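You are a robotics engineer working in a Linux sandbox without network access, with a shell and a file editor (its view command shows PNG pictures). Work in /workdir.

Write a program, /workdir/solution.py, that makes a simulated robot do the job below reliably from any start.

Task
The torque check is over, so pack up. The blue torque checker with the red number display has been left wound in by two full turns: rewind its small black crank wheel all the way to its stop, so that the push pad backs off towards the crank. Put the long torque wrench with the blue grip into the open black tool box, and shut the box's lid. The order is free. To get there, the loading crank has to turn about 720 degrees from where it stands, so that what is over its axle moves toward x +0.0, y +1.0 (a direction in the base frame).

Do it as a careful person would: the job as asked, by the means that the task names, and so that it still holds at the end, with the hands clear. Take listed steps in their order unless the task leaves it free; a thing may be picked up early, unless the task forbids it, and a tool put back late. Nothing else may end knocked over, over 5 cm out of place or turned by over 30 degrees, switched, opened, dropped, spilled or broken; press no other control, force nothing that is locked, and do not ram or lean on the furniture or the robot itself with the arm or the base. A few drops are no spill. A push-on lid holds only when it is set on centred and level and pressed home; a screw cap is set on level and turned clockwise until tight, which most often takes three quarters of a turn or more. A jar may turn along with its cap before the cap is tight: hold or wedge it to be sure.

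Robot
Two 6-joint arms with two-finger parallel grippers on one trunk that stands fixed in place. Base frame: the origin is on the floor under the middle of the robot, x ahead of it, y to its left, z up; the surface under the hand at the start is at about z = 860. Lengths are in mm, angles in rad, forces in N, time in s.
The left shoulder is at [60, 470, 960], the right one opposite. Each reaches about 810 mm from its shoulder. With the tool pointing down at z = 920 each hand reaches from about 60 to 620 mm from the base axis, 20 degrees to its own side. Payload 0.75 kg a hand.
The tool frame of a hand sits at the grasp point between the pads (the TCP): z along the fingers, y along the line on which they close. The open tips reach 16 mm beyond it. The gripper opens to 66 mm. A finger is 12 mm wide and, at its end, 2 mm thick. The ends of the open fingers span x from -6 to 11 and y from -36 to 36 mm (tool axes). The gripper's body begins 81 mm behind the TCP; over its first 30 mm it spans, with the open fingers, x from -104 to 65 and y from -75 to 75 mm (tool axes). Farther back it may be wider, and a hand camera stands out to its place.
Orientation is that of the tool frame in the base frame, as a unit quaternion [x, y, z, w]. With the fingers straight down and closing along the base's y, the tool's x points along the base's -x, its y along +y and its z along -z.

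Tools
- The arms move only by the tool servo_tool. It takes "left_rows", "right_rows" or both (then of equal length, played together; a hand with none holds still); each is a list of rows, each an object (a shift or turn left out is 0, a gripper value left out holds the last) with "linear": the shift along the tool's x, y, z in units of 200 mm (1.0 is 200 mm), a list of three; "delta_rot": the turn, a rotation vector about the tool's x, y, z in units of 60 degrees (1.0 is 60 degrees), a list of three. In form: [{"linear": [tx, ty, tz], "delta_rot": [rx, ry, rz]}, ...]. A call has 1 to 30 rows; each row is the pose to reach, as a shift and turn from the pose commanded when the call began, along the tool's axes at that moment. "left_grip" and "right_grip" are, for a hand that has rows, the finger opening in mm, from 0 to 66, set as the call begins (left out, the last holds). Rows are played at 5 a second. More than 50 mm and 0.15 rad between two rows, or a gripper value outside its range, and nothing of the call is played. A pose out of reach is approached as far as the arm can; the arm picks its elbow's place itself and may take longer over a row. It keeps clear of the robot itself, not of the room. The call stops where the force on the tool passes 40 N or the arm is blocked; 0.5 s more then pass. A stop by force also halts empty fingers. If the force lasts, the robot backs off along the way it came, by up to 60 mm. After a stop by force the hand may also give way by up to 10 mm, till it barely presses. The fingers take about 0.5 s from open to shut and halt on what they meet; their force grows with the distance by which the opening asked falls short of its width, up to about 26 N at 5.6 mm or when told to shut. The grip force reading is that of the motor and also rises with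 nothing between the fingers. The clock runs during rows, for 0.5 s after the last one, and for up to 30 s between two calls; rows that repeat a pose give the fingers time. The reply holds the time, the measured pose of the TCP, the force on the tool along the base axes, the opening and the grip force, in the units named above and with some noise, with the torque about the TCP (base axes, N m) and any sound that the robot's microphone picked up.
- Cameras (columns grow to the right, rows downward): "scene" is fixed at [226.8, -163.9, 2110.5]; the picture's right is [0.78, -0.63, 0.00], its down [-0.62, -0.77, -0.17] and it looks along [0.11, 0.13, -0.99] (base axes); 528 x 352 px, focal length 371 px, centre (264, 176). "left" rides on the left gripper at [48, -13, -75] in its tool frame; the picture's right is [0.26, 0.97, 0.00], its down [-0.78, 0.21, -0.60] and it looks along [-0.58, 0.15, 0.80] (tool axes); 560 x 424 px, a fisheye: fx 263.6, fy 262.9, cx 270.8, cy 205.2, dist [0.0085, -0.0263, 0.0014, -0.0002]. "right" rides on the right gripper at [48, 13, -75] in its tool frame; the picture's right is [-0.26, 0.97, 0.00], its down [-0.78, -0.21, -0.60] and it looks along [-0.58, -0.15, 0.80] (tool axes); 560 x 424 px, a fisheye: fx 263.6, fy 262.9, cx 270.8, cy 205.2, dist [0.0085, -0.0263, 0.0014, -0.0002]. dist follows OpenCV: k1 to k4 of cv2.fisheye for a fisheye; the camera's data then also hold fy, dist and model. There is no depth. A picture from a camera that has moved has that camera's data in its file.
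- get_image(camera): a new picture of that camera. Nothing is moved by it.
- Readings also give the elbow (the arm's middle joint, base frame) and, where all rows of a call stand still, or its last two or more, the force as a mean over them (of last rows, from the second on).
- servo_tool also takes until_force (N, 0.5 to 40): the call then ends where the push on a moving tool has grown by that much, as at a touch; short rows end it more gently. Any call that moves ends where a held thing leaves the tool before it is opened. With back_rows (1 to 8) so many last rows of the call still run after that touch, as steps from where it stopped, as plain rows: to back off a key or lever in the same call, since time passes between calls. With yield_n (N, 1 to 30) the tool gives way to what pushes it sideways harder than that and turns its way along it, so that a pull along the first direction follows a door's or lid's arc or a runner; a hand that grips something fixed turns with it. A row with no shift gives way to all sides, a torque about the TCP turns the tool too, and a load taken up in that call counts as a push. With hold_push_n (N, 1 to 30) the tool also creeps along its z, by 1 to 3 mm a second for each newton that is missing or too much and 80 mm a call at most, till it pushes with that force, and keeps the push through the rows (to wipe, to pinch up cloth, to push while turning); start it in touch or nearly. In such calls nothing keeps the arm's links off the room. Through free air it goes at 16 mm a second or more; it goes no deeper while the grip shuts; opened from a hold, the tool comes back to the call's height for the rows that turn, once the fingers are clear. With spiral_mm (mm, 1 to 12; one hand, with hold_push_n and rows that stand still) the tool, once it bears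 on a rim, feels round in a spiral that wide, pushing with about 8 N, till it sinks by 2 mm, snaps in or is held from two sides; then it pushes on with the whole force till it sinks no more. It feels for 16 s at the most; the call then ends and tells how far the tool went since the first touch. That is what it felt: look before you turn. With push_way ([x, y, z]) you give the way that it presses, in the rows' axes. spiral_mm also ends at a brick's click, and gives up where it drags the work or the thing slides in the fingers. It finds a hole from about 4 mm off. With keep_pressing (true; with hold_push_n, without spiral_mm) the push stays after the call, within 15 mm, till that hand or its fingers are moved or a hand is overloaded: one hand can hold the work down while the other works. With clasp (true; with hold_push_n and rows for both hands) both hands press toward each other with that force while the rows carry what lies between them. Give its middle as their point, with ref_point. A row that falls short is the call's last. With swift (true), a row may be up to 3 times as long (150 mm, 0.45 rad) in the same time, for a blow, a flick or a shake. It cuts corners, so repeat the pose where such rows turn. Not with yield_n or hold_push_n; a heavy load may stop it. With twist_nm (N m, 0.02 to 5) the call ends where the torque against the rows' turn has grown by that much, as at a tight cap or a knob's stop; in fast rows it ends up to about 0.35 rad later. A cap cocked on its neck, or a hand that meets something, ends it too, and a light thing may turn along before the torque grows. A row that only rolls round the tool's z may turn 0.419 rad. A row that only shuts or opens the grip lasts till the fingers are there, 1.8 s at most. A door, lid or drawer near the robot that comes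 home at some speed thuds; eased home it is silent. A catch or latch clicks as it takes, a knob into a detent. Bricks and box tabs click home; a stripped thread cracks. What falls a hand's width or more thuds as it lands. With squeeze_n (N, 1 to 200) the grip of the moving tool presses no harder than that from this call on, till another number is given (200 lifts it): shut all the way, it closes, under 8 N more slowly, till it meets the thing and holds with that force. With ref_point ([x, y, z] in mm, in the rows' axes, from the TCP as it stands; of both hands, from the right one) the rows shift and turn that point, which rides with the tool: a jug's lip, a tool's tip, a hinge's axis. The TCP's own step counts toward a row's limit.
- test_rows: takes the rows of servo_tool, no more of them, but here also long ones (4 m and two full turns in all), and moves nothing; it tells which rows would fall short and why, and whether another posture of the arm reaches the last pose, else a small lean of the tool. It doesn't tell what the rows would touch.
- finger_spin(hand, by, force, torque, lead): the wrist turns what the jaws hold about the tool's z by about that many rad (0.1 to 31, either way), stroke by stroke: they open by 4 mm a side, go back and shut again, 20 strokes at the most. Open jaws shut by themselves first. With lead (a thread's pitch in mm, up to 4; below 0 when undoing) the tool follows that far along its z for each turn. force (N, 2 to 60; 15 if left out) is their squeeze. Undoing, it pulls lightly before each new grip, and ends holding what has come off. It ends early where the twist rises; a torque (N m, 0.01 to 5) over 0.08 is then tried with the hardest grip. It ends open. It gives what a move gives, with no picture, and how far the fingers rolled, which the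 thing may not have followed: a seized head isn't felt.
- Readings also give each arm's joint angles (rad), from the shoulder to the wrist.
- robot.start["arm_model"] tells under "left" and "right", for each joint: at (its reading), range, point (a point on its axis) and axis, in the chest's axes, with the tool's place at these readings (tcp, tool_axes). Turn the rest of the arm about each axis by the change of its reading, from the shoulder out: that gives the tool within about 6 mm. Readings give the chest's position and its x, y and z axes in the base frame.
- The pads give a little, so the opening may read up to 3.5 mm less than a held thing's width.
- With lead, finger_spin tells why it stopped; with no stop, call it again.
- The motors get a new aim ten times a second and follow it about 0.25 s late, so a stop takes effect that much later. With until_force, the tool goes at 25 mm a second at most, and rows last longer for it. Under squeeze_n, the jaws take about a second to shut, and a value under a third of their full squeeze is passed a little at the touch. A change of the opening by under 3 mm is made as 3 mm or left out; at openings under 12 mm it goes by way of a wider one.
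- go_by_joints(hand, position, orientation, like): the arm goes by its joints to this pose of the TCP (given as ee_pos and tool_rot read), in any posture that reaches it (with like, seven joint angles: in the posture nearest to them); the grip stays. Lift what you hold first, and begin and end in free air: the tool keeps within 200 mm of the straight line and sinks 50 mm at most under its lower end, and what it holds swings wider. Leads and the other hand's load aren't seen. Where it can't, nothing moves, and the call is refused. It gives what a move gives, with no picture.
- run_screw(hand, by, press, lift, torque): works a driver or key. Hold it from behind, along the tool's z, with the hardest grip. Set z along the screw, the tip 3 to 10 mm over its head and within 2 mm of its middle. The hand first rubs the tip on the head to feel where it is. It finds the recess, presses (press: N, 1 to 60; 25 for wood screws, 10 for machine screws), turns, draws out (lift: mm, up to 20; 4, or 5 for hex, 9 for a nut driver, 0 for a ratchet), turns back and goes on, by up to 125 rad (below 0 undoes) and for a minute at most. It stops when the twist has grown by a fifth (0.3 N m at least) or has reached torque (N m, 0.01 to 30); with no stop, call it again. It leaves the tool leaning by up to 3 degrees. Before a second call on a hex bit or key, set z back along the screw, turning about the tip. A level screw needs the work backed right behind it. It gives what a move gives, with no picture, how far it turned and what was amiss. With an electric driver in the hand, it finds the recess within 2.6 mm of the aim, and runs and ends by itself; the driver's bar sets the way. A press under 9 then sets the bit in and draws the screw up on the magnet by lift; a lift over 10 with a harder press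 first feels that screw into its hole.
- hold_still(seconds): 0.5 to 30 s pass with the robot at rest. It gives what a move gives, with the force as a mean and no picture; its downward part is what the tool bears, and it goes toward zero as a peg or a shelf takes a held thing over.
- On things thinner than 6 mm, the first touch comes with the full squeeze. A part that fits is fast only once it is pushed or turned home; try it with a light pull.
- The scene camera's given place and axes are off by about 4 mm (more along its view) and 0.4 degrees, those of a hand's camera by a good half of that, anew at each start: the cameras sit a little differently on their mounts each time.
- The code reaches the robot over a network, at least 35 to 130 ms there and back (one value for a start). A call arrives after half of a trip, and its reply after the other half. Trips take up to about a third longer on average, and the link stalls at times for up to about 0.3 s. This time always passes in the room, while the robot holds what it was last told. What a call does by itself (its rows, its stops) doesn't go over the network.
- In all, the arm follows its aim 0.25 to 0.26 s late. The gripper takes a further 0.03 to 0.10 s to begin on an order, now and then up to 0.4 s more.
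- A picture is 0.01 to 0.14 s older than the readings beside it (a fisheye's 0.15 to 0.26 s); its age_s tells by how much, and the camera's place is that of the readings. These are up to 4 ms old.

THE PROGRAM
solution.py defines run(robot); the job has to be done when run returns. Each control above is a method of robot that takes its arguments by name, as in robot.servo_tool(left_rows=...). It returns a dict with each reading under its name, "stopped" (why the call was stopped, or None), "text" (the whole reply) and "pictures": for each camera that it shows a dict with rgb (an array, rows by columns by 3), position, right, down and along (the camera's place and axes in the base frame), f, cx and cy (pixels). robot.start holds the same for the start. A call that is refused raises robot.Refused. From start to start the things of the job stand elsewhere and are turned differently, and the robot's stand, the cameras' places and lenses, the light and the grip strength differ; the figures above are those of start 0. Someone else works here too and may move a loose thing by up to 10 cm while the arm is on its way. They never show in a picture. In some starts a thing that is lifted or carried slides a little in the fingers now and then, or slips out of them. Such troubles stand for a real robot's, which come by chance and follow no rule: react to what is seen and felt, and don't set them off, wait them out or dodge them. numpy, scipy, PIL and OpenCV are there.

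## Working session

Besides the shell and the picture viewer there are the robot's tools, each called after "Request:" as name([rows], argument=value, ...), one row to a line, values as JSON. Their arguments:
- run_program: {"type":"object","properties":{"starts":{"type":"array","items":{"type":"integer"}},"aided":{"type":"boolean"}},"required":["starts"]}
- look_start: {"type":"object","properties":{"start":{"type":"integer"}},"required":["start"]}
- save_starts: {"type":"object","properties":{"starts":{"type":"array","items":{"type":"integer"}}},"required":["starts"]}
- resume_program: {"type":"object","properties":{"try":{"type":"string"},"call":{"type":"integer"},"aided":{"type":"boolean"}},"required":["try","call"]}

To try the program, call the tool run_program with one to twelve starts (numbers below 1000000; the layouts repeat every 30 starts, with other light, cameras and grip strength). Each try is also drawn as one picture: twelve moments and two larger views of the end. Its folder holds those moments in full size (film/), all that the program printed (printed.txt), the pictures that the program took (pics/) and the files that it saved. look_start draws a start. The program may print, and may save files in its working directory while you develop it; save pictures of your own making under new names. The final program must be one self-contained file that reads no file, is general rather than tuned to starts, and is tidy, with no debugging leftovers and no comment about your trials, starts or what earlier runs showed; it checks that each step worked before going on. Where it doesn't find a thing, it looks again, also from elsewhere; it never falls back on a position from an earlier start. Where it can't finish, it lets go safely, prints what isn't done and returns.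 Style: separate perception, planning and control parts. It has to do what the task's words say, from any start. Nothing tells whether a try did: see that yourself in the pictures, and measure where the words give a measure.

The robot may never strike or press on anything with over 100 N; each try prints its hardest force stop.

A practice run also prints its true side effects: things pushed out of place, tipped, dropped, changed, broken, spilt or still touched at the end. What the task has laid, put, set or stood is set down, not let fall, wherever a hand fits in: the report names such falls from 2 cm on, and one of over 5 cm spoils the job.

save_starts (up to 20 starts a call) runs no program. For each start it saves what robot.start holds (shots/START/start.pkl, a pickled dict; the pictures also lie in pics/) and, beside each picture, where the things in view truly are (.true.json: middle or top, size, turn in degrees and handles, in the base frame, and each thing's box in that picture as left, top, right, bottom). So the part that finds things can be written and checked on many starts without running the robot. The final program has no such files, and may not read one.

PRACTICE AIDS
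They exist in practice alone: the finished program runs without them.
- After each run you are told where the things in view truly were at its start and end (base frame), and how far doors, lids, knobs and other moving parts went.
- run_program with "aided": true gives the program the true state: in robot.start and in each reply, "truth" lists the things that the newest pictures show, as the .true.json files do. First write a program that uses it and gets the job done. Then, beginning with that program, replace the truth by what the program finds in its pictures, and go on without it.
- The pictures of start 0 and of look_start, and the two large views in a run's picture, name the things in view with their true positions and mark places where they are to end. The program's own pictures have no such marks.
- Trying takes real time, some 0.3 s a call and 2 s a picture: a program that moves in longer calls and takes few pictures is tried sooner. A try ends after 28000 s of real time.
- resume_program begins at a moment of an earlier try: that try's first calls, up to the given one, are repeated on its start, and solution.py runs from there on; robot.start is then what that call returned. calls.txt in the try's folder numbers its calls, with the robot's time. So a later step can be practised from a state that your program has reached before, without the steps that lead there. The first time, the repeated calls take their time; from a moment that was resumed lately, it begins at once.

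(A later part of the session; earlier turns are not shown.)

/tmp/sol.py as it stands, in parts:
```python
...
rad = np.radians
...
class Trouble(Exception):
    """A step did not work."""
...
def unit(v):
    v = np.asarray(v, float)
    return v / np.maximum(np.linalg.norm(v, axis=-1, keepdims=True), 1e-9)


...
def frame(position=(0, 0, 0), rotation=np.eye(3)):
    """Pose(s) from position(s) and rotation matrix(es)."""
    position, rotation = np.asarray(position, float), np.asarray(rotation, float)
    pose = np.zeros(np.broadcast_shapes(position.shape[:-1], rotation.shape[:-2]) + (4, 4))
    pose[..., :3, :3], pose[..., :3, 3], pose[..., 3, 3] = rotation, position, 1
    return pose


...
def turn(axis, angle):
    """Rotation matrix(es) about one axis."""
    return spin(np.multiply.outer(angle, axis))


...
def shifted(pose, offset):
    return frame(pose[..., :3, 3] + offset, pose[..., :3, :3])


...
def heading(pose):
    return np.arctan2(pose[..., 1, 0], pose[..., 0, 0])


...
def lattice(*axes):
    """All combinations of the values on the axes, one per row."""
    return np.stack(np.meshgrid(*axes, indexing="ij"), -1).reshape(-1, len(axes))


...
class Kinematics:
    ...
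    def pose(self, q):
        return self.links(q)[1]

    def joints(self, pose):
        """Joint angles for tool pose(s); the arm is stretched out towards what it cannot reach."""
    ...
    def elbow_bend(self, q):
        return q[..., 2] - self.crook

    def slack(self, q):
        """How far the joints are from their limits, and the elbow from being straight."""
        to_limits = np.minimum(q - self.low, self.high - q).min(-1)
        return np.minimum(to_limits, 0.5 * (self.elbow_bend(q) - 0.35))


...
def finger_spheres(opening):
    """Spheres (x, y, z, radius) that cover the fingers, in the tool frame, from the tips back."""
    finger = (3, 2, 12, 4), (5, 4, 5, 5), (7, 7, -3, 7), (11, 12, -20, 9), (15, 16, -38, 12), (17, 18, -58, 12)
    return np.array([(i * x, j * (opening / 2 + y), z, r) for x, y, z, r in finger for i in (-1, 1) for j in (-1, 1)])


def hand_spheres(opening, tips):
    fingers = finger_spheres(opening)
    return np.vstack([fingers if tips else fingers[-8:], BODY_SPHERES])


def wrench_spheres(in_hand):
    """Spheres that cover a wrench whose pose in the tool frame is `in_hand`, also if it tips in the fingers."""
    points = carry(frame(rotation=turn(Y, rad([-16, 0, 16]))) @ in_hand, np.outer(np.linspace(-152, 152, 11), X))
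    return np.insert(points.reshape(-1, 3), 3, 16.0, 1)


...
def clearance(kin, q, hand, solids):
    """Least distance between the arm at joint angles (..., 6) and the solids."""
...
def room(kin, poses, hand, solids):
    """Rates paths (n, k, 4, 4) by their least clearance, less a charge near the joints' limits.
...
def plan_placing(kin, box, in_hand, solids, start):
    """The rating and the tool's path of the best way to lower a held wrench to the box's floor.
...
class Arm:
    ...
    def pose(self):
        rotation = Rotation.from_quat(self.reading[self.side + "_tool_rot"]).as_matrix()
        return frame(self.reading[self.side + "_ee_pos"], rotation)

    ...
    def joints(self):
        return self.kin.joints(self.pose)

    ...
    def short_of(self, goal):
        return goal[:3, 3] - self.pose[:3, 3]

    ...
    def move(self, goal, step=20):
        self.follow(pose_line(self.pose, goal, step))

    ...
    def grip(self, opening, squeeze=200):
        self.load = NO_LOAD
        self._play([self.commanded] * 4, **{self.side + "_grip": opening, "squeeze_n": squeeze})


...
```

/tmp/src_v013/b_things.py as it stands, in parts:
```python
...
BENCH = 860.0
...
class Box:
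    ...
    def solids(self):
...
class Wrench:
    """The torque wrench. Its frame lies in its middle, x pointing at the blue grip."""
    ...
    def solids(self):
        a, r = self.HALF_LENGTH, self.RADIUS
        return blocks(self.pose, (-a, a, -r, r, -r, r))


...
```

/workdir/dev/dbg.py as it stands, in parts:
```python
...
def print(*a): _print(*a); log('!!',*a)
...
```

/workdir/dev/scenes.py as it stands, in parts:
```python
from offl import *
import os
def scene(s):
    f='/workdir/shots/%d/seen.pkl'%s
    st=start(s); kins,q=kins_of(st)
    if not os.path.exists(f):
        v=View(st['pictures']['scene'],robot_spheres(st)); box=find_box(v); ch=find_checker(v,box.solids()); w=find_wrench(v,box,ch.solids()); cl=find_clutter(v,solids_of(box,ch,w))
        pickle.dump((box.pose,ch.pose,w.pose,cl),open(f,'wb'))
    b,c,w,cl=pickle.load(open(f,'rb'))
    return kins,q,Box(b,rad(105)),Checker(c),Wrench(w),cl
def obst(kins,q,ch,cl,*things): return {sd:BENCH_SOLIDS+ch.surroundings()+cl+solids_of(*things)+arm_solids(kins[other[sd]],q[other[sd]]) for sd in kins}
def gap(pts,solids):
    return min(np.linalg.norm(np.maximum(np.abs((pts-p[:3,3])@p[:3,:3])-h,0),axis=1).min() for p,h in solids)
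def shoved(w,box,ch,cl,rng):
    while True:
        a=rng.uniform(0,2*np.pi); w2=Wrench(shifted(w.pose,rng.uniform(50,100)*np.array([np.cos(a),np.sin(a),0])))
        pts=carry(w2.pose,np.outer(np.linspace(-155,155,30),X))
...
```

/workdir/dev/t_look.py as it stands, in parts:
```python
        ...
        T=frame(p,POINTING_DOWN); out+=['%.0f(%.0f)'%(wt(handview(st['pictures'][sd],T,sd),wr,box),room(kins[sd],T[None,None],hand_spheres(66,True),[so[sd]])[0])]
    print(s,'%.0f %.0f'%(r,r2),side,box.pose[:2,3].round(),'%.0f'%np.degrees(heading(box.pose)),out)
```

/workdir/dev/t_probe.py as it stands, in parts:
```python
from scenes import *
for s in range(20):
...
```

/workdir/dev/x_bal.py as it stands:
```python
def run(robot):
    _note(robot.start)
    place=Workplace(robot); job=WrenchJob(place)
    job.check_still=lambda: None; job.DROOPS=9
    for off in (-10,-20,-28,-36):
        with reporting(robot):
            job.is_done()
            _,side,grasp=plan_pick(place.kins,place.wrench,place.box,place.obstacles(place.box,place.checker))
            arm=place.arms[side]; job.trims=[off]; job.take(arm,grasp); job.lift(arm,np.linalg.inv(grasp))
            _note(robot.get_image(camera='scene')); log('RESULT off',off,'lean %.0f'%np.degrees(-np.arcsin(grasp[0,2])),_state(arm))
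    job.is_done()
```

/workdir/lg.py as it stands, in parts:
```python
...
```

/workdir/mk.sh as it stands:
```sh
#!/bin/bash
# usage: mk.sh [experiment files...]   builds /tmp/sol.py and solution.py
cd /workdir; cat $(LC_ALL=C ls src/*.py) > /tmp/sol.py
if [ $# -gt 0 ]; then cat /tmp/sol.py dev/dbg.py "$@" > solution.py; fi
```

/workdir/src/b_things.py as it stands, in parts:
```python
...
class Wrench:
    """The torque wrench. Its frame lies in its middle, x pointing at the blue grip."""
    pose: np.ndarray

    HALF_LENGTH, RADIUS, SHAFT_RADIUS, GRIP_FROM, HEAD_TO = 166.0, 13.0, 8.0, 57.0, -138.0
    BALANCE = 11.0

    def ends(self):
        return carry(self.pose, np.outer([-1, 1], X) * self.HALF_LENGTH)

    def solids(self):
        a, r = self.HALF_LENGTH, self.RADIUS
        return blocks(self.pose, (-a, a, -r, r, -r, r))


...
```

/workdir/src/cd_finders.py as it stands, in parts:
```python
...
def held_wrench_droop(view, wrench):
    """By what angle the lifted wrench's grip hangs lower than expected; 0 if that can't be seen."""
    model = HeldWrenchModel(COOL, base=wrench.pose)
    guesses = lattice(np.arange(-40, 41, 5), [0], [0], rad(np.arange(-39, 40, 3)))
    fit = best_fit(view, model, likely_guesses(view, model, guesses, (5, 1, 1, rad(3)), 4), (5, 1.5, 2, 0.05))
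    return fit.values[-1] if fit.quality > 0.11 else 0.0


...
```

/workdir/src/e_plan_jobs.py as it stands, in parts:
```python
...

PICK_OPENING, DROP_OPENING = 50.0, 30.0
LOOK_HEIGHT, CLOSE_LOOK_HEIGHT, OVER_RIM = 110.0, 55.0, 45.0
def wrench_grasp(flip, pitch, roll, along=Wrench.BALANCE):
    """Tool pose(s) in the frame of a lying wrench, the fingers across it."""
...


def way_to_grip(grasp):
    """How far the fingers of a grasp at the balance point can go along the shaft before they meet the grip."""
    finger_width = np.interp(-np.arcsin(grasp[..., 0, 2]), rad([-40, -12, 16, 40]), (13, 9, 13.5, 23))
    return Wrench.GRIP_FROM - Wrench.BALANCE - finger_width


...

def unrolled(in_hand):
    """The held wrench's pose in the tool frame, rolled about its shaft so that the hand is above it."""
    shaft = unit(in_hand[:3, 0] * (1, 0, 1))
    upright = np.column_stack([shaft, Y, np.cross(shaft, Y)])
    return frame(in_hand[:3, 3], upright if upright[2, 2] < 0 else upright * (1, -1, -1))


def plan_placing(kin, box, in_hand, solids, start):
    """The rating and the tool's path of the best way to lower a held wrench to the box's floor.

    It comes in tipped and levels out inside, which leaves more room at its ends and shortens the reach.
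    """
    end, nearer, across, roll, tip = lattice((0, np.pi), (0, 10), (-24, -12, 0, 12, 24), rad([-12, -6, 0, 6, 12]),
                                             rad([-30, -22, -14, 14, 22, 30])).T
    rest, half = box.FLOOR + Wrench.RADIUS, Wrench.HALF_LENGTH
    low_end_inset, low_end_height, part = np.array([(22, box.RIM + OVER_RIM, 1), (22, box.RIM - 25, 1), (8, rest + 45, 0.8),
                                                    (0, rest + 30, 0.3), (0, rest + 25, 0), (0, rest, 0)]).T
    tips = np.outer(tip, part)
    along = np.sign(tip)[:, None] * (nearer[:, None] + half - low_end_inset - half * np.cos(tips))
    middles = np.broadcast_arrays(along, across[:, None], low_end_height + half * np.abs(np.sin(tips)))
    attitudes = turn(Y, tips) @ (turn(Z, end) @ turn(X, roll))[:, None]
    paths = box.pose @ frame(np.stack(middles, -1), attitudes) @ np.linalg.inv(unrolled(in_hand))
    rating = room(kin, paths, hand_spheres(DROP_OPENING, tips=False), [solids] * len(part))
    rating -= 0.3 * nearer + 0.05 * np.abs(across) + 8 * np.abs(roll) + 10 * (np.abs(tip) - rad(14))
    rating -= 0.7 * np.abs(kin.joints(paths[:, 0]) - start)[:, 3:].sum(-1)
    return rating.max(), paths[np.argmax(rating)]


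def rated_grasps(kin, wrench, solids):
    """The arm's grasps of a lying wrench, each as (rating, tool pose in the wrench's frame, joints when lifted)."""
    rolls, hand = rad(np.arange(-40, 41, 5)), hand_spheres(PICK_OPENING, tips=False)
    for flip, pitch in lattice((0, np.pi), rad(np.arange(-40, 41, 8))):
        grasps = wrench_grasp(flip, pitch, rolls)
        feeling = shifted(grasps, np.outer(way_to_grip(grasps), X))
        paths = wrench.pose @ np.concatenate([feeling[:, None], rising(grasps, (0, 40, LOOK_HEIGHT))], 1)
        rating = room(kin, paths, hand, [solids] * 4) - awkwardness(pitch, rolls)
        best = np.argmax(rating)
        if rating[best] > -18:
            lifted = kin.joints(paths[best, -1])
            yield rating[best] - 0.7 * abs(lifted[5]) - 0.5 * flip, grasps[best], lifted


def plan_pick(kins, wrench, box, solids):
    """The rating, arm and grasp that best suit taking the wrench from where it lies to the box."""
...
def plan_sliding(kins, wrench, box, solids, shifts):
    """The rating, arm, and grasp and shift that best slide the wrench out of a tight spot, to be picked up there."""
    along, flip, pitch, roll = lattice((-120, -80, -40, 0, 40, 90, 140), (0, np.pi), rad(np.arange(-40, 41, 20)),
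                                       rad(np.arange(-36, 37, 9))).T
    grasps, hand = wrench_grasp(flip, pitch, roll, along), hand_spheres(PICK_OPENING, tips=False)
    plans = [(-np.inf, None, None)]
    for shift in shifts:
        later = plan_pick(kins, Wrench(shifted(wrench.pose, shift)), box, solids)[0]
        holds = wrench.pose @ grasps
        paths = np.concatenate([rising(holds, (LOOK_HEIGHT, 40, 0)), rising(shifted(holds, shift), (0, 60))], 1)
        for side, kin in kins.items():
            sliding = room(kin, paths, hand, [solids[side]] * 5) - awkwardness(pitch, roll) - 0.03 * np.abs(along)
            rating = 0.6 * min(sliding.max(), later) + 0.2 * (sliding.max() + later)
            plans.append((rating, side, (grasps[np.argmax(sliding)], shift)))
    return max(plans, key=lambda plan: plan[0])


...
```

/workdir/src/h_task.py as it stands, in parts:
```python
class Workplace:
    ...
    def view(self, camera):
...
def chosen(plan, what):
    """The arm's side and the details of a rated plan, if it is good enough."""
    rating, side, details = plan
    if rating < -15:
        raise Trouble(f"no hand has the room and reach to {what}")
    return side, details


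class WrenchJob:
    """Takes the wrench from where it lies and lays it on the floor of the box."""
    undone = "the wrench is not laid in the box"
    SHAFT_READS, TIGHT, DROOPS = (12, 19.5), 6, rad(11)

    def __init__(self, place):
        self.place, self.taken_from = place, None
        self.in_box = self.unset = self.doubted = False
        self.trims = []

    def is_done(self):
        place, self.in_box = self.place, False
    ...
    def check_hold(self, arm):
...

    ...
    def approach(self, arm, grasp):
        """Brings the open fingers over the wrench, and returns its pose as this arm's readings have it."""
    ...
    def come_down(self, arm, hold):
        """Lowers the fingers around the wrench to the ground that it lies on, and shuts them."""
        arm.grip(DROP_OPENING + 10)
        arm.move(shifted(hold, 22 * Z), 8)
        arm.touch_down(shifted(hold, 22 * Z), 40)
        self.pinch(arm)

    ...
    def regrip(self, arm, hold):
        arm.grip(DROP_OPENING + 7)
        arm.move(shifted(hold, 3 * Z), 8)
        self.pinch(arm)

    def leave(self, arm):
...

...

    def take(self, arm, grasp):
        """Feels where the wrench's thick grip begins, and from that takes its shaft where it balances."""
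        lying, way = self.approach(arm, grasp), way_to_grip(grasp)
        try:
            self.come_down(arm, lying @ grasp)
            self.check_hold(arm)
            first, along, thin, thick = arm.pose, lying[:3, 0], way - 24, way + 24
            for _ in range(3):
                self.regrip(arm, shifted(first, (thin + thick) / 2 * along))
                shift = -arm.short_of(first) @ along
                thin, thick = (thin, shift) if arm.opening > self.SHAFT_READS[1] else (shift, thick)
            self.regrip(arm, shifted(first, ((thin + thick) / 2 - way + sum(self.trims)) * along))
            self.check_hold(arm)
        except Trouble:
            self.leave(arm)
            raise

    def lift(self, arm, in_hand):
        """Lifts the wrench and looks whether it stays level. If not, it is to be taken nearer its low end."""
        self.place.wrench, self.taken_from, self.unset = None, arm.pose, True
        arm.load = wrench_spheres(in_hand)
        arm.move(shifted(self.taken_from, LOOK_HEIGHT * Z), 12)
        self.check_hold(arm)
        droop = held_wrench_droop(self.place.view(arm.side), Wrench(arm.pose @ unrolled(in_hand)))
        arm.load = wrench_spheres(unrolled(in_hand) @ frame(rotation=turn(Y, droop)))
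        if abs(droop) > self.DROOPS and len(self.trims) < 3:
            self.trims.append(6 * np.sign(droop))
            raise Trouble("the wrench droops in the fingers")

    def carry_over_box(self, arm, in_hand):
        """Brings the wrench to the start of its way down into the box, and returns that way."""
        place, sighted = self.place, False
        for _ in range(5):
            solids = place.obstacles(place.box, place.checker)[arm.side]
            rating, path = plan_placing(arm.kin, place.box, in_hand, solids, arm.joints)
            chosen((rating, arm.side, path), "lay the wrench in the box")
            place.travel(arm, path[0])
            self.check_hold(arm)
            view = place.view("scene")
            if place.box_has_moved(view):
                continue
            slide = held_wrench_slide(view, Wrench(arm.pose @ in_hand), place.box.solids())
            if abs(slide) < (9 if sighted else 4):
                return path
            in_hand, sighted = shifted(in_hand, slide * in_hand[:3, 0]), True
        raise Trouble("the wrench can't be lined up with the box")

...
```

Request:
run_program(starts=[37,49,40,44], aided=true)

```text
start 37: the program ran to its end; ended at 369 s after 276 calls; force stops 0; side effects: none; picture: runs/019_start37/film.png
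truly, at the start (base frame, mm): loading crank middle [508.0, 420.0, 919.0], turned to 720.0 degrees (shut 0.0, open 1080.0); torque wrench middle [465.0, -382.0, 873.0], turned 166.0 degrees; tool box middle [395.0, -60.0, 921.0], turned -97.0 degrees; tool box lid middle [568.0, -81.0, 1077.0], turned to 105.0 degrees (shut 0.0, open 105.0); tool battery middle [550.0, -490.0, 892.0], turned -90.0 degrees; torque checker push pad middle [624.0, 420.0, 919.0], slid to -0.0 (shut 0.0, open 26.0); red rag middle [453.0, -701.0, 861.0], its own corners [[324.0, -638.0, 861.0], [386.0, -825.0, 862.0], [575.0, -763.0, 861.0], [513.0, -576.0, 861.0]], 100% lying open
truly, at the end (base frame, mm): loading crank middle [508.0, 420.0, 919.0], turned to 720.0 degrees (shut 0.0, open 1080.0); torque wrench middle [474.0, -367.0, 873.0], turned 161.0 degrees; tool box middle [395.0, -60.0, 921.0], turned -97.0 degrees; tool box lid middle [568.0, -81.0, 1077.0], turned to 105.0 degrees (shut 0.0, open 105.0); tool battery middle [550.0, -490.0, 892.0], turned -90.0 degrees; torque checker push pad middle [624.0, 420.0, 919.0], slid to -0.0 (shut 0.0, open 26.0); red rag middle [453.0, -701.0, 861.0], its own corners [[324.0, -638.0, 861.0], [386.0, -825.0, 862.0], [575.0, -763.0, 861.0], [513.0, -576.0, 861.0]], 100% lying open
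truly, parts that move: loading crank turns from 0 (shut) to 1080 (open) degrees: 720 at the start, 720 to 720 on the way, 720 at the end; tool box lid turns from 0 (shut) to 105 (open) degrees: 105 at the start, 105 to 105 on the way, 105 at the end; torque checker push pad slides from 0 (shut) to 26 (open) mm: -0 at the start, -0 to -0 on the way, -0 at the end; thirty millimetre black bolt drawer slides from 0 (shut) to 126 (open) mm: 0 at the start, 0 to 0 on the way, 0 at the end; thirty-five millimetre black bolt drawer slides from 0 (shut) to 126 (open) mm: 0 at the start, 0 to 0 on the way, 0 at the end; twelve millimetre black bolt drawer slides from 0 (shut) to 126 (open) mm: 0 at the start, 0 to 0 on the way, 0 at the end; sixteen millimetre black bolt drawer slides from 0 (shut) to 126 (open) mm: 0 at the start, 0 to 0 on the way, 0 at the end; twelve millimetre brass bolt drawer slides from 0 (shut) to 126 (open) mm: 0 at the start, 0 to 0 on the way, 0 at the end

start 49: the program ran to its end; ended at 343 s after 250 calls; force stops 0; side effects: none; picture: runs/019_start49/film.png
truly, at the start (base frame, mm): loading crank middle [508.0, 420.0, 919.0], turned to 720.0 degrees (shut 0.0, open 1080.0); torque wrench middle [442.0, -371.0, 873.0], turned -5.0 degrees; tool box middle [415.0, -48.0, 921.0], turned -90.0 degrees; tool box lid middle [590.0, -48.0, 1077.0], turned to 105.0 degrees (shut 0.0, open 105.0); tool battery middle [550.0, -468.0, 892.0], turned -90.0 degrees; torque checker push pad middle [624.0, 420.0, 919.0], slid to -0.0 (shut 0.0, open 26.0); red rag middle [453.0, -701.0, 861.0], its own corners [[324.0, -638.0, 861.0], [386.0, -825.0, 862.0], [575.0, -763.0, 861.0], [513.0, -576.0, 861.0]], 100% lying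 open
truly, at the end (base frame, mm): loading crank middle [508.0, 420.0, 919.0], turned to 720.0 degrees (shut 0.0, open 1080.0); torque wrench middle [518.0, -403.0, 873.0], turned -10.0 degrees; tool box middle [415.0, -48.0, 921.0], turned -90.0 degrees; tool box lid middle [590.0, -48.0, 1077.0], turned to 105.0 degrees (shut 0.0, open 105.0); tool battery middle [550.0, -468.0, 892.0], turned -90.0 degrees; torque checker push pad middle [624.0, 420.0, 919.0], slid to -0.0 (shut 0.0, open 26.0); red rag middle [453.0, -701.0, 861.0], its own corners [[324.0, -638.0, 861.0], [386.0, -825.0, 862.0], [575.0, -763.0, 861.0], [513.0, -576.0, 861.0]], 100% lying open
truly, parts that move: loading crank turns from 0 (shut) to 1080 (open) degrees: 720 at the start, 720 to 720 on the way, 720 at the end; tool box lid turns from 0 (shut) to 105 (open) degrees: 105 at the start, 105 to 105 on the way, 105 at the end; torque checker push pad slides from 0 (shut) to 26 (open) mm: -0 at the start, -0 to -0 on the way, -0 at the end; thirty millimetre black bolt drawer slides from 0 (shut) to 126 (open) mm: 0 at the start, 0 to 0 on the way, 0 at the end; twelve millimetre black bolt drawer slides from 0 (shut) to 126 (open) mm: 0 at the start, 0 to 0 on the way, 0 at the end; thirty-five millimetre black bolt drawer slides from 0 (shut) to 126 (open) mm: 0 at the start, 0 to 0 on the way, 0 at the end; twelve millimetre brass bolt drawer slides from 0 (shut) to 126 (open) mm: 0 at the start, 0 to 0 on the way, 0 at the end; sixteen millimetre black bolt drawer slides from 0 (shut) to 126 (open) mm: 0 at the start, 0 to 0 on the way, 0 at the end
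Trouble: the right arm was stopped: stopped in row 7 (right hand): the held thing left the tool; the commanded pose is now the measured one
Trouble: the right arm was stopped: stopped in row 6 (right hand): the held thing left the tool; the commanded pose is now the measured one

start 40: the program ran to its end; ended at 332 s after 242 calls; force stops 0; side effects: none; picture: runs/019_start40/film.png
truly, at the start (base frame, mm): loading crank middle [558.0, 370.0, 919.0], turned to 720.0 degrees (shut 0.0, open 1080.0); torque wrench middle [546.0, -415.0, 873.0], turned -175.0 degrees; tool box middle [470.0, -84.0, 921.0], turned 79.0 degrees; tool box lid middle [299.0, -50.0, 1077.0], turned to 105.0 degrees (shut 0.0, open 105.0); tool battery middle [600.0, -493.0, 892.0], turned -90.0 degrees
truly, at the end (base frame, mm): loading crank middle [558.0, 370.0, 919.0], turned to 720.0 degrees (shut 0.0, open 1080.0); torque wrench middle [586.0, -342.0, 873.0], turned -179.0 degrees; tool box middle [470.0, -84.0, 921.0], turned 79.0 degrees; tool box lid middle [299.0, -50.0, 1077.0], turned to 105.0 degrees (shut 0.0, open 105.0); tool battery middle [600.0, -493.0, 892.0], turned -90.0 degrees
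truly, parts that move: loading crank turns from 0 (shut) to 1080 (open) degrees: 720 at the start, 720 to 720 on the way, 720 at the end; tool box lid turns from 0 (shut) to 105 (open) degrees: 105 at the start, 105 to 105 on the way, 105 at the end; thirty millimetre black bolt drawer slides from 0 (shut) to 126 (open) mm: 0 at the start, 0 to 0 on the way, 0 at the end; twelve millimetre black bolt drawer slides from 0 (shut) to 126 (open) mm: 0 at the start, 0 to 0 on the way, 0 at the end; thirty-five millimetre black bolt drawer slides from 0 (shut) to 126 (open) mm: 0 at the start, 0 to 0 on the way, 0 at the end; twelve millimetre brass bolt drawer slides from 0 (shut) to 126 (open) mm: 0 at the start, 0 to 0 on the way, 0 at the end; sixteen millimetre black bolt drawer slides from 0 (shut) to 126 (open) mm: 0 at the start, 0 to 0 on the way, 0 at the end; sixteen millimetre brass bolt drawer slides from 0 (shut) to 126 (open) mm: 0 at the start, 0 to 0 on the way, 0 at the end
Trouble: the wrench's shaft is not in the fingers

start 44: the program ran to its end; ended at 308 s after 233 calls; force stops 0; side effects: none; picture: runs/019_start44/film.png
truly, at the start (base frame, mm): loading crank middle [508.0, 320.0, 919.0], turned to 720.0 degrees (shut 0.0, open 1080.0); torque wrench middle [461.0, -389.0, 873.0], turned 171.0 degrees; tool box middle [363.0, -80.0, 921.0], turned -90.0 degrees; tool box lid middle [538.0, -80.0, 1077.0], turned to 105.0 degrees (shut 0.0, open 105.0); tool battery middle [498.0, -500.0, 892.0], turned -90.0 degrees; torque checker push pad middle [624.0, 320.0, 919.0], slid to -0.0 (shut 0.0, open 26.0)
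truly, at the end (base frame, mm): loading crank middle [508.0, 320.0, 919.0], turned to 720.0 degrees (shut 0.0, open 1080.0); torque wrench middle [495.0, -425.0, 873.0], turned 160.0 degrees; tool box middle [363.0, -80.0, 921.0], turned -90.0 degrees; tool box lid middle [538.0, -80.0, 1077.0], turned to 105.0 degrees (shut 0.0, open 105.0); tool battery middle [498.0, -500.0, 892.0], turned -90.0 degrees; torque checker push pad middle [624.0, 320.0, 919.0], slid to -0.0 (shut 0.0, open 26.0)
truly, parts that move: loading crank turns from 0 (shut) to 1080 (open) degrees: 720 at the start, 720 to 720 on the way, 720 at the end; tool box lid turns from 0 (shut) to 105 (open) degrees: 105 at the start, 105 to 105 on the way, 105 at the end; torque checker push pad slides from 0 (shut) to 26 (open) mm: -0 at the start, -0 to -0 on the way, -0 at the end; thirty millimetre black bolt drawer slides from 0 (shut) to 126 (open) mm: 0 at the start, 0 to 0 on the way, 0 at the end; twelve millimetre black bolt drawer slides from 0 (shut) to 126 (open) mm: 0 at the start, 0 to 0 on the way, 0 at the end; twelve millimetre brass bolt drawer slides from 0 (shut) to 126 (open) mm: 0 at the start, 0 to 0 on the way, 0 at the end; thirty millimetre stainless bolt drawer slides from 0 (shut) to 126 (open) mm: 0 at the start, 0 to 0 on the way, 0 at the end; thirty-five millimetre black bolt drawer slides from 0 (shut) to 126 (open) mm: 0 at the start, 0 to 0 on the way, 0 at the end
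Trouble: the wrench's shaft is not in the fingers
```

```bash
cd /workdir; python lg.py 019 'RESULT|!!|droop|left the|pinch>grip.* o(0|15|23|24|25)' -f | sed 's/B\[.*L105.0//; s/F \[[^]]*\]//; s/regrip>pinch>grip 4//' | cut -c1-110 | awk '/RESULT|==|droop|!!/{if(l)print l; l=""; print; next} {l=$0}'
```

```text
== 019_start37
68 r  [467.4 -377.7 881.8] o15.5  e1.82 W[467, -379, 873] 166/0 p0 
 # held_wrench_droop 0 w49 q0.38 [13.89 -0.55 -5.28 0.01]
RESULT off -10 lean 16 W[466, -378, 978] 166/0 p0 
159 r  [482.2 -376.1 882] o15.5  e1.75 W[472, -375, 873] 166/0 p0 
 # held_wrench_droop 4 w39 q0.33 [29.56 -1.04 -1.89 0.08]
RESULT off -20 lean 16 W[471, -374, 977] 165/4 p3 
251 r  [489.2 -371.2 882.4] o15.5  e1.73 W[473, -368, 873] 164/0 p0 
 # held_wrench_droop 9 w40 q0.37 [30.41 -1.45 -3.43 0.16]
RESULT off -28 lean 16 W[473, -366, 974] 162/7 p5 
345 r  [502 -377.1 878.1] o15.2  e1.25 W[475, -366, 873] 161/0 p0 
 # held_wrench_droop 5 w41 q0.47 [41.84 -2.76 -0.18 0.09]
RESULT off -36 lean -16 W[475, -368, 973] 160/9 p7 
== 019_start40
73 r  [541.7 -417.5 876.7] o15.4  e1.66 W[545, -416, 873] -175/0 p0 
 # held_wrench_droop 1 w56 q0.30 [7.07 1.09 -0.74 0.01]
RESULT off -10 lean 24 W[543, -417, 979] -175/0 p0 
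128 r come_down>pinch>grip 4 [532.6 -401.6 877] o0.0  e1.68 W[584, -355, 873] -176/0 p0 
!! Trouble: the wrench's shaft is not in the fingers
206 r  [593.2 -351.1 881.8] o15.7  e1.38 W[583, -349, 873] -177/2 p0 
 # held_wrench_droop 3 w44 q0.35 [22.63 0.48 -1.74 0.06]
RESULT off -28 lean 24 W[580, -347, 975] -178/1 p0 
300 r  [608.1 -350.2 882.2] o15.7  e1.16 W[584, -347, 873] -178/1 p0 
 # held_wrench_droop 20 w46 q0.27 [19.42 -0.58 -1.13 0.35]
RESULT off -36 lean 16 W[588, -340, 959] 165/33 p30 
== 019_start44
30 r come_down>pinch>grip 4 [437 -381.5 878.1] o0.0  e1.83 W[491, -429, 873] 171/0 p0 
!! Trouble: the wrench's shaft is not in the fingers
105 r  [488.7 -428.7 879.2] o15.9  e1.60 W[491, -425, 873] 168/0 p0 
 # held_wrench_droop 0 w53 q0.28 [10.95 1 -3.17 0]
RESULT off -20 lean 16 W[488, -426, 979] 165/1 p1 
195 r  [505 -435.1 878.8] o15.7  e1.65 W[492, -425, 873] 164/0 p0 
 # held_wrench_droop 0 w58 q0.09 [30.51 -2.61 -1.33 -0.69]
RESULT off -28 lean 24 W[491, -426, 979] 162/1 p1 
287 r  [510.8 -434.3 878.6] o15.7  e1.50 W[494, -424, 873] 160/0 p0 
 # held_wrench_droop -23 w60 q0.14 [16.74 -1.12 1.85 -0.4]
RESULT off -36 lean 16 W[492, -427, 974] 163/15 p12 
== 019_start49
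72 r lift>move 10 [450.3 -369.4 956.8] o0.0  e1.86 W[444, -377, 873] -6/0 p0  stopped in row 7 (right hand): t
!! Trouble: the right arm was stopped: stopped in row 7 (right hand): the held thing left the tool; the comman
150 r  [457.1 -378.7 881.4] o15.4  e1.96 W[519, -390, 873] -6/0 p0 
 # held_wrench_droop 23 w58 q0.25 [27.6 -1.98 -6.25 0.41]
RESULT off -20 lean -24 W[513, -389, 957] -8/23 p22 
244 r lift>move 10 [513.4 -385.8 950] o0.0  e1.34 W[518, -395, 873] -10/0 p0  stopped in row 6 (right hand): t
!! Trouble: the right arm was stopped: stopped in row 6 (right hand): the held thing left the tool; the comman
321 r  [498.4 -390.1 885] o15.4  e1.52 W[517, -403, 873] -9/2 p0 
 # held_wrench_droop 4 w55 q0.36 [21.66 -0.99 -8.11 0.06]
RESULT off -36 lean -16 W[516, -399, 978] -9/3 p1 
```

```bash
cd /workdir; python - <<'E'
def sub(path, old, new, count=1):
    s=open(path).read()
    assert s.count(old)>=1, (path, old)
    open(path,'w').write(s.replace(old,new,count))
sub('src/b_things.py','BALANCE = 11.0','BALANCE = 3.0')
p='src/e_plan_jobs.py'
sub(p,'(13, 9, 13.5, 23)','(15, 11, 15.5, 25)')
sub(p,'''def unrolled(''','''def grasp_room(kin, paths, solids):
    """Rates paths of a hand that reaches down to the ground, which only its fingertips may come near."""
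    standing, steps = [(pose, half) for pose, half in solids if pose[2, 3] + half[2] > BENCH + 10], paths.shape[1]
    return np.minimum(room(kin, paths, hand_spheres(PICK_OPENING, tips=False), [solids] * steps),
                      room(kin, paths, finger_spheres(AROUND_OPENING), [standing] * steps) + 5)


def unrolled(''')
sub(p,'PICK_OPENING, DROP_OPENING = 50.0, 30.0','PICK_OPENING, AROUND_OPENING, DROP_OPENING = 50.0, 40.0, 30.0')
sub(p,'rolls, hand = rad(np.arange(-40, 41, 5)), hand_spheres(PICK_OPENING, tips=False)','rolls = rad(np.arange(-40, 41, 5))')
sub(p,'room(kin, paths, hand, [solids] * 4) -','grasp_room(kin, paths, solids) -')
sub(p,'''    grasps, hand = wrench_grasp(flip, pitch, roll, along), hand_spheres(PICK_OPENING, tips=False)
    plans = [(-np.inf, None, None)]
''','''    grasps, plans = wrench_grasp(flip, pitch, roll, along), [(-np.inf, None, None)]
''')
sub(p,'room(kin, paths, hand, [solids[side]] * 5) -','grasp_room(kin, paths, solids[side]) -')
p='src/h_task.py'
s=open(p).read().replace('DROP_OPENING + 10','AROUND_OPENING').replace('DROP_OPENING + 7','AROUND_OPENING - 3')
a=s.index('    def take(self'); b=s.index('    def carry_over_box')
s=s[:a]+'''    def take(self, arm, grasp):
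        """Takes the wrench's shaft where it balances, which is measured from the start of its grip."""
        lying, way = self.approach(arm, grasp), way_to_grip(grasp)
        try:
            self.come_down(arm, lying @ grasp)
            self.check_hold(arm)
            first, along = arm.pose, lying[:3, 0]
            self.regrip(arm, shifted(first, (self.feel_for_grip(arm, along, way) - way) * along))
            self.check_hold(arm)
        except Trouble:
            self.leave(arm)
            raise

    def feel_for_grip(self, arm, along, aim):
        """How far along the shaft the fingers begin to shut on the thick grip, which is expected at `aim`."""
        first, thin, thick = arm.pose, -np.inf, np.inf
        for _ in range(6):
            self.regrip(arm, shifted(first, aim * along))
            if arm.opening > self.SHAFT_READS[1]:
                thick = -arm.short_of(first) @ along
            else:
                self.check_hold(arm)
                thin = -arm.short_of(first) @ along
            aim = thick - 12 if np.isinf(thin) else thin + 12 if np.isinf(thick) else (thin + thick) / 2
            if thick - thin < 10:
                return aim
        raise Trouble("the wrench's grip is not to be felt")

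    def lift(self, arm, in_hand):
        """Lifts the wrench and looks whether it stays level. If not, a new hold is tried, but only twice."""
        self.place.wrench, self.taken_from, self.unset = None, arm.pose, True
        arm.load = wrench_spheres(in_hand)
        arm.move(shifted(self.taken_from, LOOK_HEIGHT * Z), 12)
        self.check_hold(arm)
        droop = held_wrench_droop(self.place.view(arm.side), Wrench(arm.pose @ unrolled(in_hand)))
        if abs(droop) > self.DROOPS:
            arm.load = wrench_spheres(unrolled(in_hand) @ frame(rotation=turn(Y, droop)))
            self.droops += 1
            if self.droops <= 2:
                raise Trouble("the wrench droops in the fingers")

'''+s[b:]
s=s.replace('(12, 19.5), 6, rad(11)','(12, 19.5), 6, rad(15)').replace('self.trims = []','self.droops = 0')
open(p,'w').write(s)
sub('src/cd_finders.py','fit.quality > 0.11','fit.quality > 0.15')
E
./mk.sh dev/none.py; cd dev; cat t_rand.py; python t_probe.py | cut -c1-60
```

```text
from scenes import *
for s in map(int,sys.argv[1:]):
    kins,q,box,ch,w,cl=scene(s); rng=np.random.default_rng(s); sol=obst(kins,q,ch,cl,box,ch); out=[]
    for k in range(9):
        w2=shoved(w,box,ch,cl,rng) if k else w
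        r,side,g=plan_pick(kins,w2,box,sol)
        if side is None: out.append('NONE'); continue
        c=clearance(kins[side],kins[side].joints(rising((w2.pose@g)[None],(0,40,110))[0]),hand_spheres(PICK_OPENING,False),sol[side]).min()
        out.append('%.0f/%.0f%s r%.0f'%(r,c,side[0],abs(np.degrees(np.arctan2(g[1,2],-g[2,2])))))
    print(s,' | '.join(out),flush=True)
0 22 right lean -8 roll 10 span 36 [28. 28. 28. 28. 26.] e1.
1 11 right lean -32 roll -5 span 34 [24. 24. 20. 14. 12.] e1
2 16 right lean -40 roll 0 span 33 [24. 24. 24. 24. 24.] e1.
3 12 right lean -24 roll -15 span 35 [21. 23. 21. 20. 20.] e
4 10 right lean 32 roll -5 span 26 [26. 26. 26. 26. 26.] e1.
5 -19 right lean 40 roll -5 span 23 [17. 17. 16. 16. 16.] e1
6 9 right lean 40 roll 0 span 23 [24. 24. 24. 24. 24.] e1.70
7 22 right lean 8 roll 5 span 34 [28. 28. 28. 28. 28.] e1.77
8 6 right lean 40 roll 10 span 23 [17. 17. 17. 17. 17.] e1.5
9 -4 right lean 40 roll 20 span 23 [ 9. 11. 11. 11. 11.] e1.
10 15 right lean 24 roll 0 span 29 [10. 28. 28. 28. 28.] e1.
11 19 right lean 32 roll 0 span 26 [28. 28. 28. 28. 28.] e1.
12 21 right lean 32 roll 0 span 26 [28. 28. 28. 28. 28.] e1.
13 20 right lean 24 roll 0 span 29 [28. 28. 28. 28. 28.] e1.
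14 22 right lean 16 roll 5 span 32 [25. 28. 28. 28. 28.] e1.
15 2 right lean -40 roll 15 span 33 [12. 13. 14. 14. 14.] e1
16 9 right lean -16 roll -20 span 36 [23. 23. 21. 14. 10.] e
17 16 right lean -40 roll 0 span 33 [24. 24. 24. 24. 24.] e1
18 20 right lean -24 roll 5 span 35 [28. 28. 26. 28. 25.] e1
19 22 right lean -24 roll 0 span 35 [28. 28. 28. 28. 28.] e1
```

```bash
cd /workdir/dev; cat > t_pl5.py <<'E'
from scenes import *
for s in (5,8,9,15,6):
    kins,q,box,ch,w,cl=scene(s); so=obst(kins,q,ch,cl,box,ch)
    print('layout',s,'box',box.pose[:2,3].round(),np.degrees(heading(box.pose)).round(),'wrench',w.pose[:2,3].round(),np.degrees(heading(w.pose)).round())
    for side in ('right','left'):
      kin=kins[side]
      for flip in (0,np.pi):
        for pitch in (-56,-48,-40,-24,0,24,40,48,56):
            g=wrench_grasp(flip,rad(pitch),0.)
            r,path=plan_placing(kin,box,np.linalg.inv(g),so[side],q[side])
            if r>-40:
                qq=kin.joints(path); print('  ',side,round(flip),pitch,'r %.0f'%r,'gap',clearance(kin,qq,hand_spheres(30,False),so[side]).round(),'elbow',kin.elbow_bend(qq),'slack %.2f'%kin.slack(qq).min()) if (s==5 or side=='right' and abs(pitch)>=40) else 0
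E
python t_pl5.py
```

```text
layout 5 box [467. 140.] -104.0 wrench [ 513. -231.] -166.0
   right 0 -56 r -28 gap [ 85.  35.   1.  -1.  -1. -16.] elbow [0.7  0.85 0.93 0.85 0.75 0.77] slack 0.18
   right 0 -48 r -16 gap [101.  44.  10.   4.   4.   2.] elbow [0.54 0.75 0.84 0.71 0.57 0.61] slack 0.10
   right 0 -40 r -38 gap [102.  43.   5. -14. -15. -15.] elbow [0.42 0.7  0.79 0.62 0.43 0.48] slack 0.04
   right 0 40 r -28 gap [66. 22.  8. -4. -4. -4.] elbow [0.45 0.71 0.8  0.64 0.45 0.5 ] slack 0.05
   right 0 48 r -15 gap [53. 26. 10.  4.  4.  1.] elbow [0.61 0.8  0.88 0.76 0.63 0.66] slack 0.13
   right 0 56 r -30 gap [ 55.  33.   3.  -3.  -1. -19.] elbow [0.8  0.93 0.99 0.86 0.72 0.74] slack 0.18
   right 3 -56 r -31 gap [ 54.  36.   6.  -2.  -1. -19.] elbow [0.83 0.96 1.01 0.88 0.75 0.77] slack 0.20
   right 3 -48 r -18 gap [58. 32. 11.  4.  4.  1.] elbow [0.54 0.75 0.84 0.71 0.57 0.61] slack 0.10
   right 3 -40 r -40 gap [ 71.  27.   6. -14. -15. -15.] elbow [0.42 0.7  0.79 0.62 0.43 0.48] slack 0.04
   right 3 40 r -26 gap [106.  46.   7.  -4.  -4.  -4.] elbow [0.45 0.71 0.8  0.64 0.45 0.5 ] slack 0.05
   right 3 48 r -12 gap [99. 42.  9.  4.  4.  3.] elbow [0.61 0.8  0.88 0.76 0.63 0.66] slack 0.13
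   right 3 56 r -25 gap [ 83.  33.   0.  -1.  -1. -15.] elbow [0.67 0.82 0.91 0.82 0.72 0.74] slack 0.16
   left 0 -56 r -1 gap [86. 65. 35. 23. 14.  4.] elbow [0.89 1.1  1.19 1.27 1.3  1.31] slack 0.27
   left 0 -48 r 16 gap [83. 67. 41. 23. 23. 18.] elbow [0.81 1.04 1.15 1.24 1.28 1.3 ] slack 0.23
   left 0 -40 r 21 gap [92. 59. 30. 23. 23. 23.] elbow [1.   1.16 1.23 1.24 1.24 1.26] slack 0.32
   left 0 -24 r 21 gap [84. 67. 44. 26. 23. 23.] elbow [0.8  1.03 1.12 1.14 1.13 1.17] slack 0.23
   left 0 0 r 9 gap [87. 73. 43. 20. 16. 16.] elbow [0.71 0.98 1.1  1.12 1.11 1.15] slack 0.18
   left 0 24 r 21 gap [84. 58. 31. 27. 23. 23.] elbow [0.82 1.04 1.13 1.15 1.14 1.18] slack 0.23
   left 0 40 r 17 gap [75. 36. 23. 19. 21. 21.] elbow [1.01 1.17 1.24 1.25 1.24 1.27] slack 0.33
   left 0 48 r 0 gap [82. 48. 20. 20. 19.  2.] elbow [0.81 1.04 1.15 1.24 1.28 1.3 ] slack 0.23
   left 0 56 r -21 gap [ 85.  27.  15.  19.   2. -19.] elbow [0.9  1.11 1.2  1.28 1.31 1.32] slack 0.28
   left 3 -56 r -21 gap [ 85.  29.  20.  23.   6. -19.] elbow [0.9  1.11 1.2  1.28 1.31 1.32] slack 0.28
   left 3 -48 r 0 gap [83. 49. 25. 23. 23.  2.] elbow [0.81 1.04 1.15 1.24 1.28 1.3 ] slack 0.23
   left 3 -40 r 21 gap [80. 42. 29. 23. 23. 23.] elbow [1.   1.16 1.23 1.24 1.24 1.26] slack 0.32
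   left 3 -24 r 21 gap [84. 63. 37. 27. 23. 23.] elbow [0.8  1.03 1.12 1.14 1.13 1.17] slack 0.23
   left 3 0 r 10 gap [87. 73. 43. 20. 16. 16.] elbow [0.71 0.98 1.1  1.12 1.11 1.15] slack 0.18
   left 3 24 r 21 gap [84. 66. 43. 26. 23. 23.] elbow [0.82 1.04 1.13 1.15 1.14 1.18] slack 0.23
   left 3 40 r 21 gap [92. 58. 29. 23. 23. 23.] elbow [1.01 1.17 1.24 1.25 1.24 1.27] slack 0.33
   left 3 48 r 13 gap [83. 68. 42. 23. 23. 18.] elbow [0.8  1.03 1.14 1.23 1.27 1.29] slack 0.22
   left 3 56 r -7 gap [85. 65. 35. 23.  9. -2.] elbow [0.89 1.1  1.2  1.28 1.31 1.32] slack 0.27
layout 8 box [421. 108.] -88.0 wrench [ 533. -185.] 175.0
   right 0 -56 r -16 gap [ 79.  27.  -1.  -1.  -1. -12.] elbow [0.78 0.93 1.01 0.99 0.95 0.97] slack 0.22
   right 0 -48 r 3 gap [101.  41.  13.  10.  10.   9.] elbow [0.78 0.95 1.02 0.94 0.86 0.88] slack 0.22
   right 0 -40 r 7 gap [83. 74. 41. 23. 23. 23.] elbow [0.66 0.87 0.92 0.75 0.58 0.62] slack 0.12
   right 0 40 r 4 gap [69. 27. 15. 16. 20. 17.] elbow [0.77 0.95 1.   0.84 0.69 0.73] slack 0.17
   right 0 48 r -4 gap [59. 35. 22. 11. 11.  2.] elbow [0.85 1.   1.05 0.92 0.81 0.83] slack 0.23
   right 0 56 r -24 gap [ 53.  27.  -1.  -1.  -1. -19.] elbow [0.82 0.96 1.04 1.02 0.99 1.  ] slack 0.23
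   right 3 -56 r -24 gap [ 54.  29.  -1.  -1.  -1. -19.] elbow [0.78 0.93 1.01 0.99 0.95 0.97] slack 0.22
   right 3 -48 r -5 gap [65. 40. 25. 11. 11.  2.] elbow [0.82 0.97 1.02 0.89 0.77 0.79] slack 0.21
   right 3 -40 r 4 gap [76. 33. 21. 22. 23. 23.] elbow [0.59 0.82 0.87 0.68 0.49 0.54] slack 0.07
   right 3 40 r 8 gap [84. 72. 39. 23. 23. 23.] elbow [0.71 0.9  0.95 0.79 0.63 0.67] slack 0.14
   right 3 48 r 3 gap [100.  57.  21.  11.  11.   9.] elbow [0.85 1.   1.05 0.92 0.81 0.83] slack 0.23
   right 3 56 r -16 gap [ 78.  25.  -1.  -1.  -1. -12.] elbow [0.82 0.96 1.04 1.02 0.99 1.  ] slack 0.23
layout 9 box [378. 166.] 82.0 wrench [ 433. -100.] 176.0
   right 0 -56 r -20 gap [ 81.  39.   9.   2.   6. -14.] elbow [0.78 0.92 0.99 0.92 0.83 0.84] slack 0.20
   right 0 -48 r -5 gap [81. 50. 18. 11. 11.  6.] elbow [0.71 0.89 0.96 0.86 0.74 0.77] slack 0.18
   right 0 -40 r 3 gap [86. 67. 35. 23. 23. 23.] elbow [0.43 0.7  0.79 0.63 0.45 0.5 ] slack 0.04
   right 0 40 r -2 gap [71. 31. 19. 18. 20. 17.] elbow [0.5  0.74 0.83 0.68 0.51 0.56] slack 0.07
   right 0 48 r -7 gap [53. 27. 13.  7.  9.  2.] elbow [0.76 0.93 1.   0.9  0.79 0.82] slack 0.21
   right 0 56 r -24 gap [ 55.  40.   7.  -1.   2. -19.] elbow [0.78 0.92 1.   0.92 0.83 0.85] slack 0.22
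   right 3 -56 r -26 gap [ 63.  36.   5.  -0.   6. -19.] elbow [0.86 0.98 1.04 0.91 0.79 0.8 ] slack 0.21
   right 3 -48 r -9 gap [59. 32. 19. 11. 11.  2.] elbow [0.71 0.89 0.96 0.86 0.74 0.77] slack 0.18
   right 3 -40 r -5 gap [75. 37. 25. 20. 20. 17.] elbow [0.42 0.69 0.79 0.62 0.43 0.48] slack 0.03
   right 3 40 r 5 gap [87. 65. 34. 23. 23. 23.] elbow [0.51 0.75 0.84 0.69 0.52 0.57] slack 0.08
   right 3 48 r -3 gap [83. 48. 17. 11. 11.  5.] elbow [0.68 0.86 0.94 0.83 0.71 0.74] slack 0.17
   right 3 56 r -18 gap [ 92.  40.   7.  -1.   2. -14.] elbow [0.78 0.92 1.   0.92 0.83 0.85] slack 0.22
layout 15 box [436. 109.] -98.0 wrench [ 519. -181.] -13.0
   right 0 -56 r -15 gap [ 79.  27.  -1.  -1.  -1. -11.] elbow [0.81 0.95 1.04 1.02 0.97 0.99] slack 0.23
   right 0 -48 r 3 gap [99. 59. 23. 11. 11.  9.] elbow [0.88 1.03 1.07 0.93 0.79 0.81] slack 0.22
   right 0 -40 r 8 gap [83. 74. 41. 23. 23. 23.] elbow [0.76 0.95 0.99 0.8  0.62 0.66] slack 0.13
   right 0 40 r 4 gap [71. 31. 19. 18. 20. 17.] elbow [0.65 0.86 0.94 0.81 0.69 0.72] slack 0.15
   right 0 48 r -3 gap [60. 37. 18. 11. 11.  2.] elbow [0.79 0.95 1.02 0.93 0.83 0.86] slack 0.22
   right 0 56 r -23 gap [ 53.  32.  11.   2.   2. -19.] elbow [0.8  0.94 1.03 1.01 0.97 0.98] slack 0.23
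   right 3 -56 r -24 gap [ 54.  29.  -1.  -1.  -1. -19.] elbow [0.81 0.95 1.04 1.02 0.97 0.99] slack 0.23
   right 3 -48 r -5 gap [65. 40. 25. 11. 11.  2.] elbow [0.88 1.03 1.07 0.93 0.79 0.81] slack 0.22
   right 3 -40 r 6 gap [78. 38. 25. 23. 23. 23.] elbow [0.46 0.73 0.82 0.67 0.52 0.56] slack 0.06
   right 3 40 r 10 gap [87. 65. 34. 23. 23. 23.] elbow [0.62 0.84 0.92 0.8  0.67 0.71] slack 0.14
   right 3 48 r 3 gap [102.  50.  17.  11.  11.   8.] elbow [0.79 0.95 1.02 0.93 0.83 0.86] slack 0.22
   right 3 56 r -15 gap [ 86.  31.  11.   2.   2. -12.] elbow [0.8  0.94 1.03 1.01 0.97 0.98] slack 0.23
layout 6 box [401. 150.] -100.0 wrench [ 476. -183.] -175.0
   right 0 -56 r -19 gap [ 98.  43.   9.   2.   6. -14.] elbow [0.77 0.91 0.98 0.91 0.82 0.83] slack 0.21
   right 0 -48 r -3 gap [102.  52.  18.  11.  11.   6.] elbow [0.74 0.91 0.99 0.89 0.77 0.8 ] slack 0.20
   right 0 -40 r 5 gap [86. 67. 35. 23. 23. 23.] elbow [0.48 0.74 0.82 0.67 0.5  0.54] slack 0.06
   right 0 40 r 0 gap [71. 31. 19. 18. 20. 17.] elbow [0.54 0.77 0.86 0.71 0.55 0.59] slack 0.10
   right 0 48 r -6 gap [60. 37. 18. 11. 11.  2.] elbow [0.71 0.89 0.97 0.86 0.74 0.77] slack 0.18
   right 0 56 r -25 gap [ 55.  40.   7.  -1.   2. -19.] elbow [0.81 0.95 1.02 0.95 0.86 0.88] slack 0.21
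   right 3 -56 r -25 gap [ 61.  43.   9.   2.   6. -19.] elbow [0.77 0.91 0.98 0.91 0.82 0.83] slack 0.21
   right 3 -48 r -8 gap [59. 32. 19. 11. 11.  2.] elbow [0.74 0.91 0.99 0.89 0.77 0.8 ] slack 0.20
   right 3 -40 r -3 gap [76. 37. 25. 20. 20. 17.] elbow [0.47 0.72 0.81 0.66 0.48 0.53] slack 0.06
   right 3 40 r 7 gap [87. 65. 34. 23. 23. 23.] elbow [0.55 0.79 0.87 0.72 0.57 0.61] slack 0.10
   right 3 48 r -1 gap [102.  50.  17.  11.  11.   6.] elbow [0.71 0.89 0.97 0.86 0.74 0.77] slack 0.18
   right 3 56 r -18 gap [ 86.  31.  11.   2.   2. -12.] elbow [0.72 0.88 0.98 0.95 0.9  0.91] slack 0.19
```

```bash
cd /workdir; python - <<'E'
def sub(path, old, new, count=1):
    s=open(path).read()
    assert s.count(old)>=1, (path, old)
    open(path,'w').write(s.replace(old,new,count))
p='src/e_plan_jobs.py'
sub(p,'lattice((0, np.pi), (0, 10), (-24','lattice((0, np.pi), (0, 10, 20), (-24')
sub(p,'rating -= 0.3 * nearer +','rating -= 0.025 * nearer ** 2 +')
sub(p,'lattice((0, np.pi), rad(np.arange(-40, 41, 8)))','lattice((0, np.pi), rad([-50, -45, *range(-40, 41, 8), 45, 50]))')
sub(p,'rad([-40, -12, 16, 40]), (15, 11, 15.5, 25)','rad([-50, -12, 16, 50]), (17, 11, 15.5, 29)')
E
./mk.sh dev/none.py; cd dev; cat > t_pl5.py <<'E'
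from scenes import *
for s,d in ((5,0),(5,12),(5,24),(5,34),(6,0),(9,0),(8,0)):
    kins,q,box,ch,w,cl=scene(s); box=replace(box,pose=shifted(box.pose,d*unit([407,610,0]))); so=obst(kins,q,ch,cl,box,ch)
    t=time.time(); r0,side,g=plan_pick(kins,w,box,so); t=time.time()-t
    if side is None: print(s,d,'none'); continue
    kin=kins[side]; r,path=plan_placing(kin,box,np.linalg.inv(g),so[side],kin.joints(w.pose@g)); qq=kin.joints(path)
    print(s,d,'%.0f %.0f'%(r0,r),'lean %.0f'%np.degrees(np.arcsin(-g[0,2])),'gap',clearance(kin,qq,hand_spheres(30,False),so[side]).round(),'elbow',kin.elbow_bend(qq),(np.linalg.inv(box.pose)@path[-1]@np.linalg.inv(g))[:2,3].round(),'%.1fs'%t)
E
python t_pl5.py
```

```text
5 0 -8 -11 lean 45 gap [101.  43.  14.   9.   9.   7.] elbow [0.54 0.76 0.85 0.71 0.57 0.6 ] [10.  0.] 0.3s
5 12 -16 -21 lean 45 gap [101.  43.  14.   9.   9.   6.] elbow [0.51 0.73 0.82 0.69 0.53 0.57] [20. -0.] 0.3s
5 24 -24 -31 lean 50 gap [95. 31.  1. -2. -2. -7.] elbow [0.43 0.66 0.76 0.63 0.47 0.5 ] [ 10. -12.] 0.2s
5 34 -33 -41 lean 50 gap [89. 36. -2. -8. -8. -9.] elbow [0.41 0.65 0.75 0.61 0.45 0.48] [ 20. -24.] 0.2s
6 0 9 7 lean 40 gap [87. 65. 34. 23. 23. 23.] elbow [0.55 0.79 0.87 0.72 0.57 0.61] [10.  0.] 0.4s
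9 0 -4 4 lean 40 gap [87. 65. 34. 23. 23. 23.] elbow [0.51 0.75 0.84 0.69 0.52 0.57] [-10.  -0.] 0.5s
8 0 6 8 lean 40 gap [84. 72. 39. 23. 23. 23.] elbow [0.71 0.9  0.95 0.79 0.63 0.67] [10. -0.] 0.4s
```

```bash
cd /workdir; sed -i 's/    if rating < -15:/    if rating < -32:/' src/h_task.py; ./mk.sh dev/none.py
```

```text
(no output)
```

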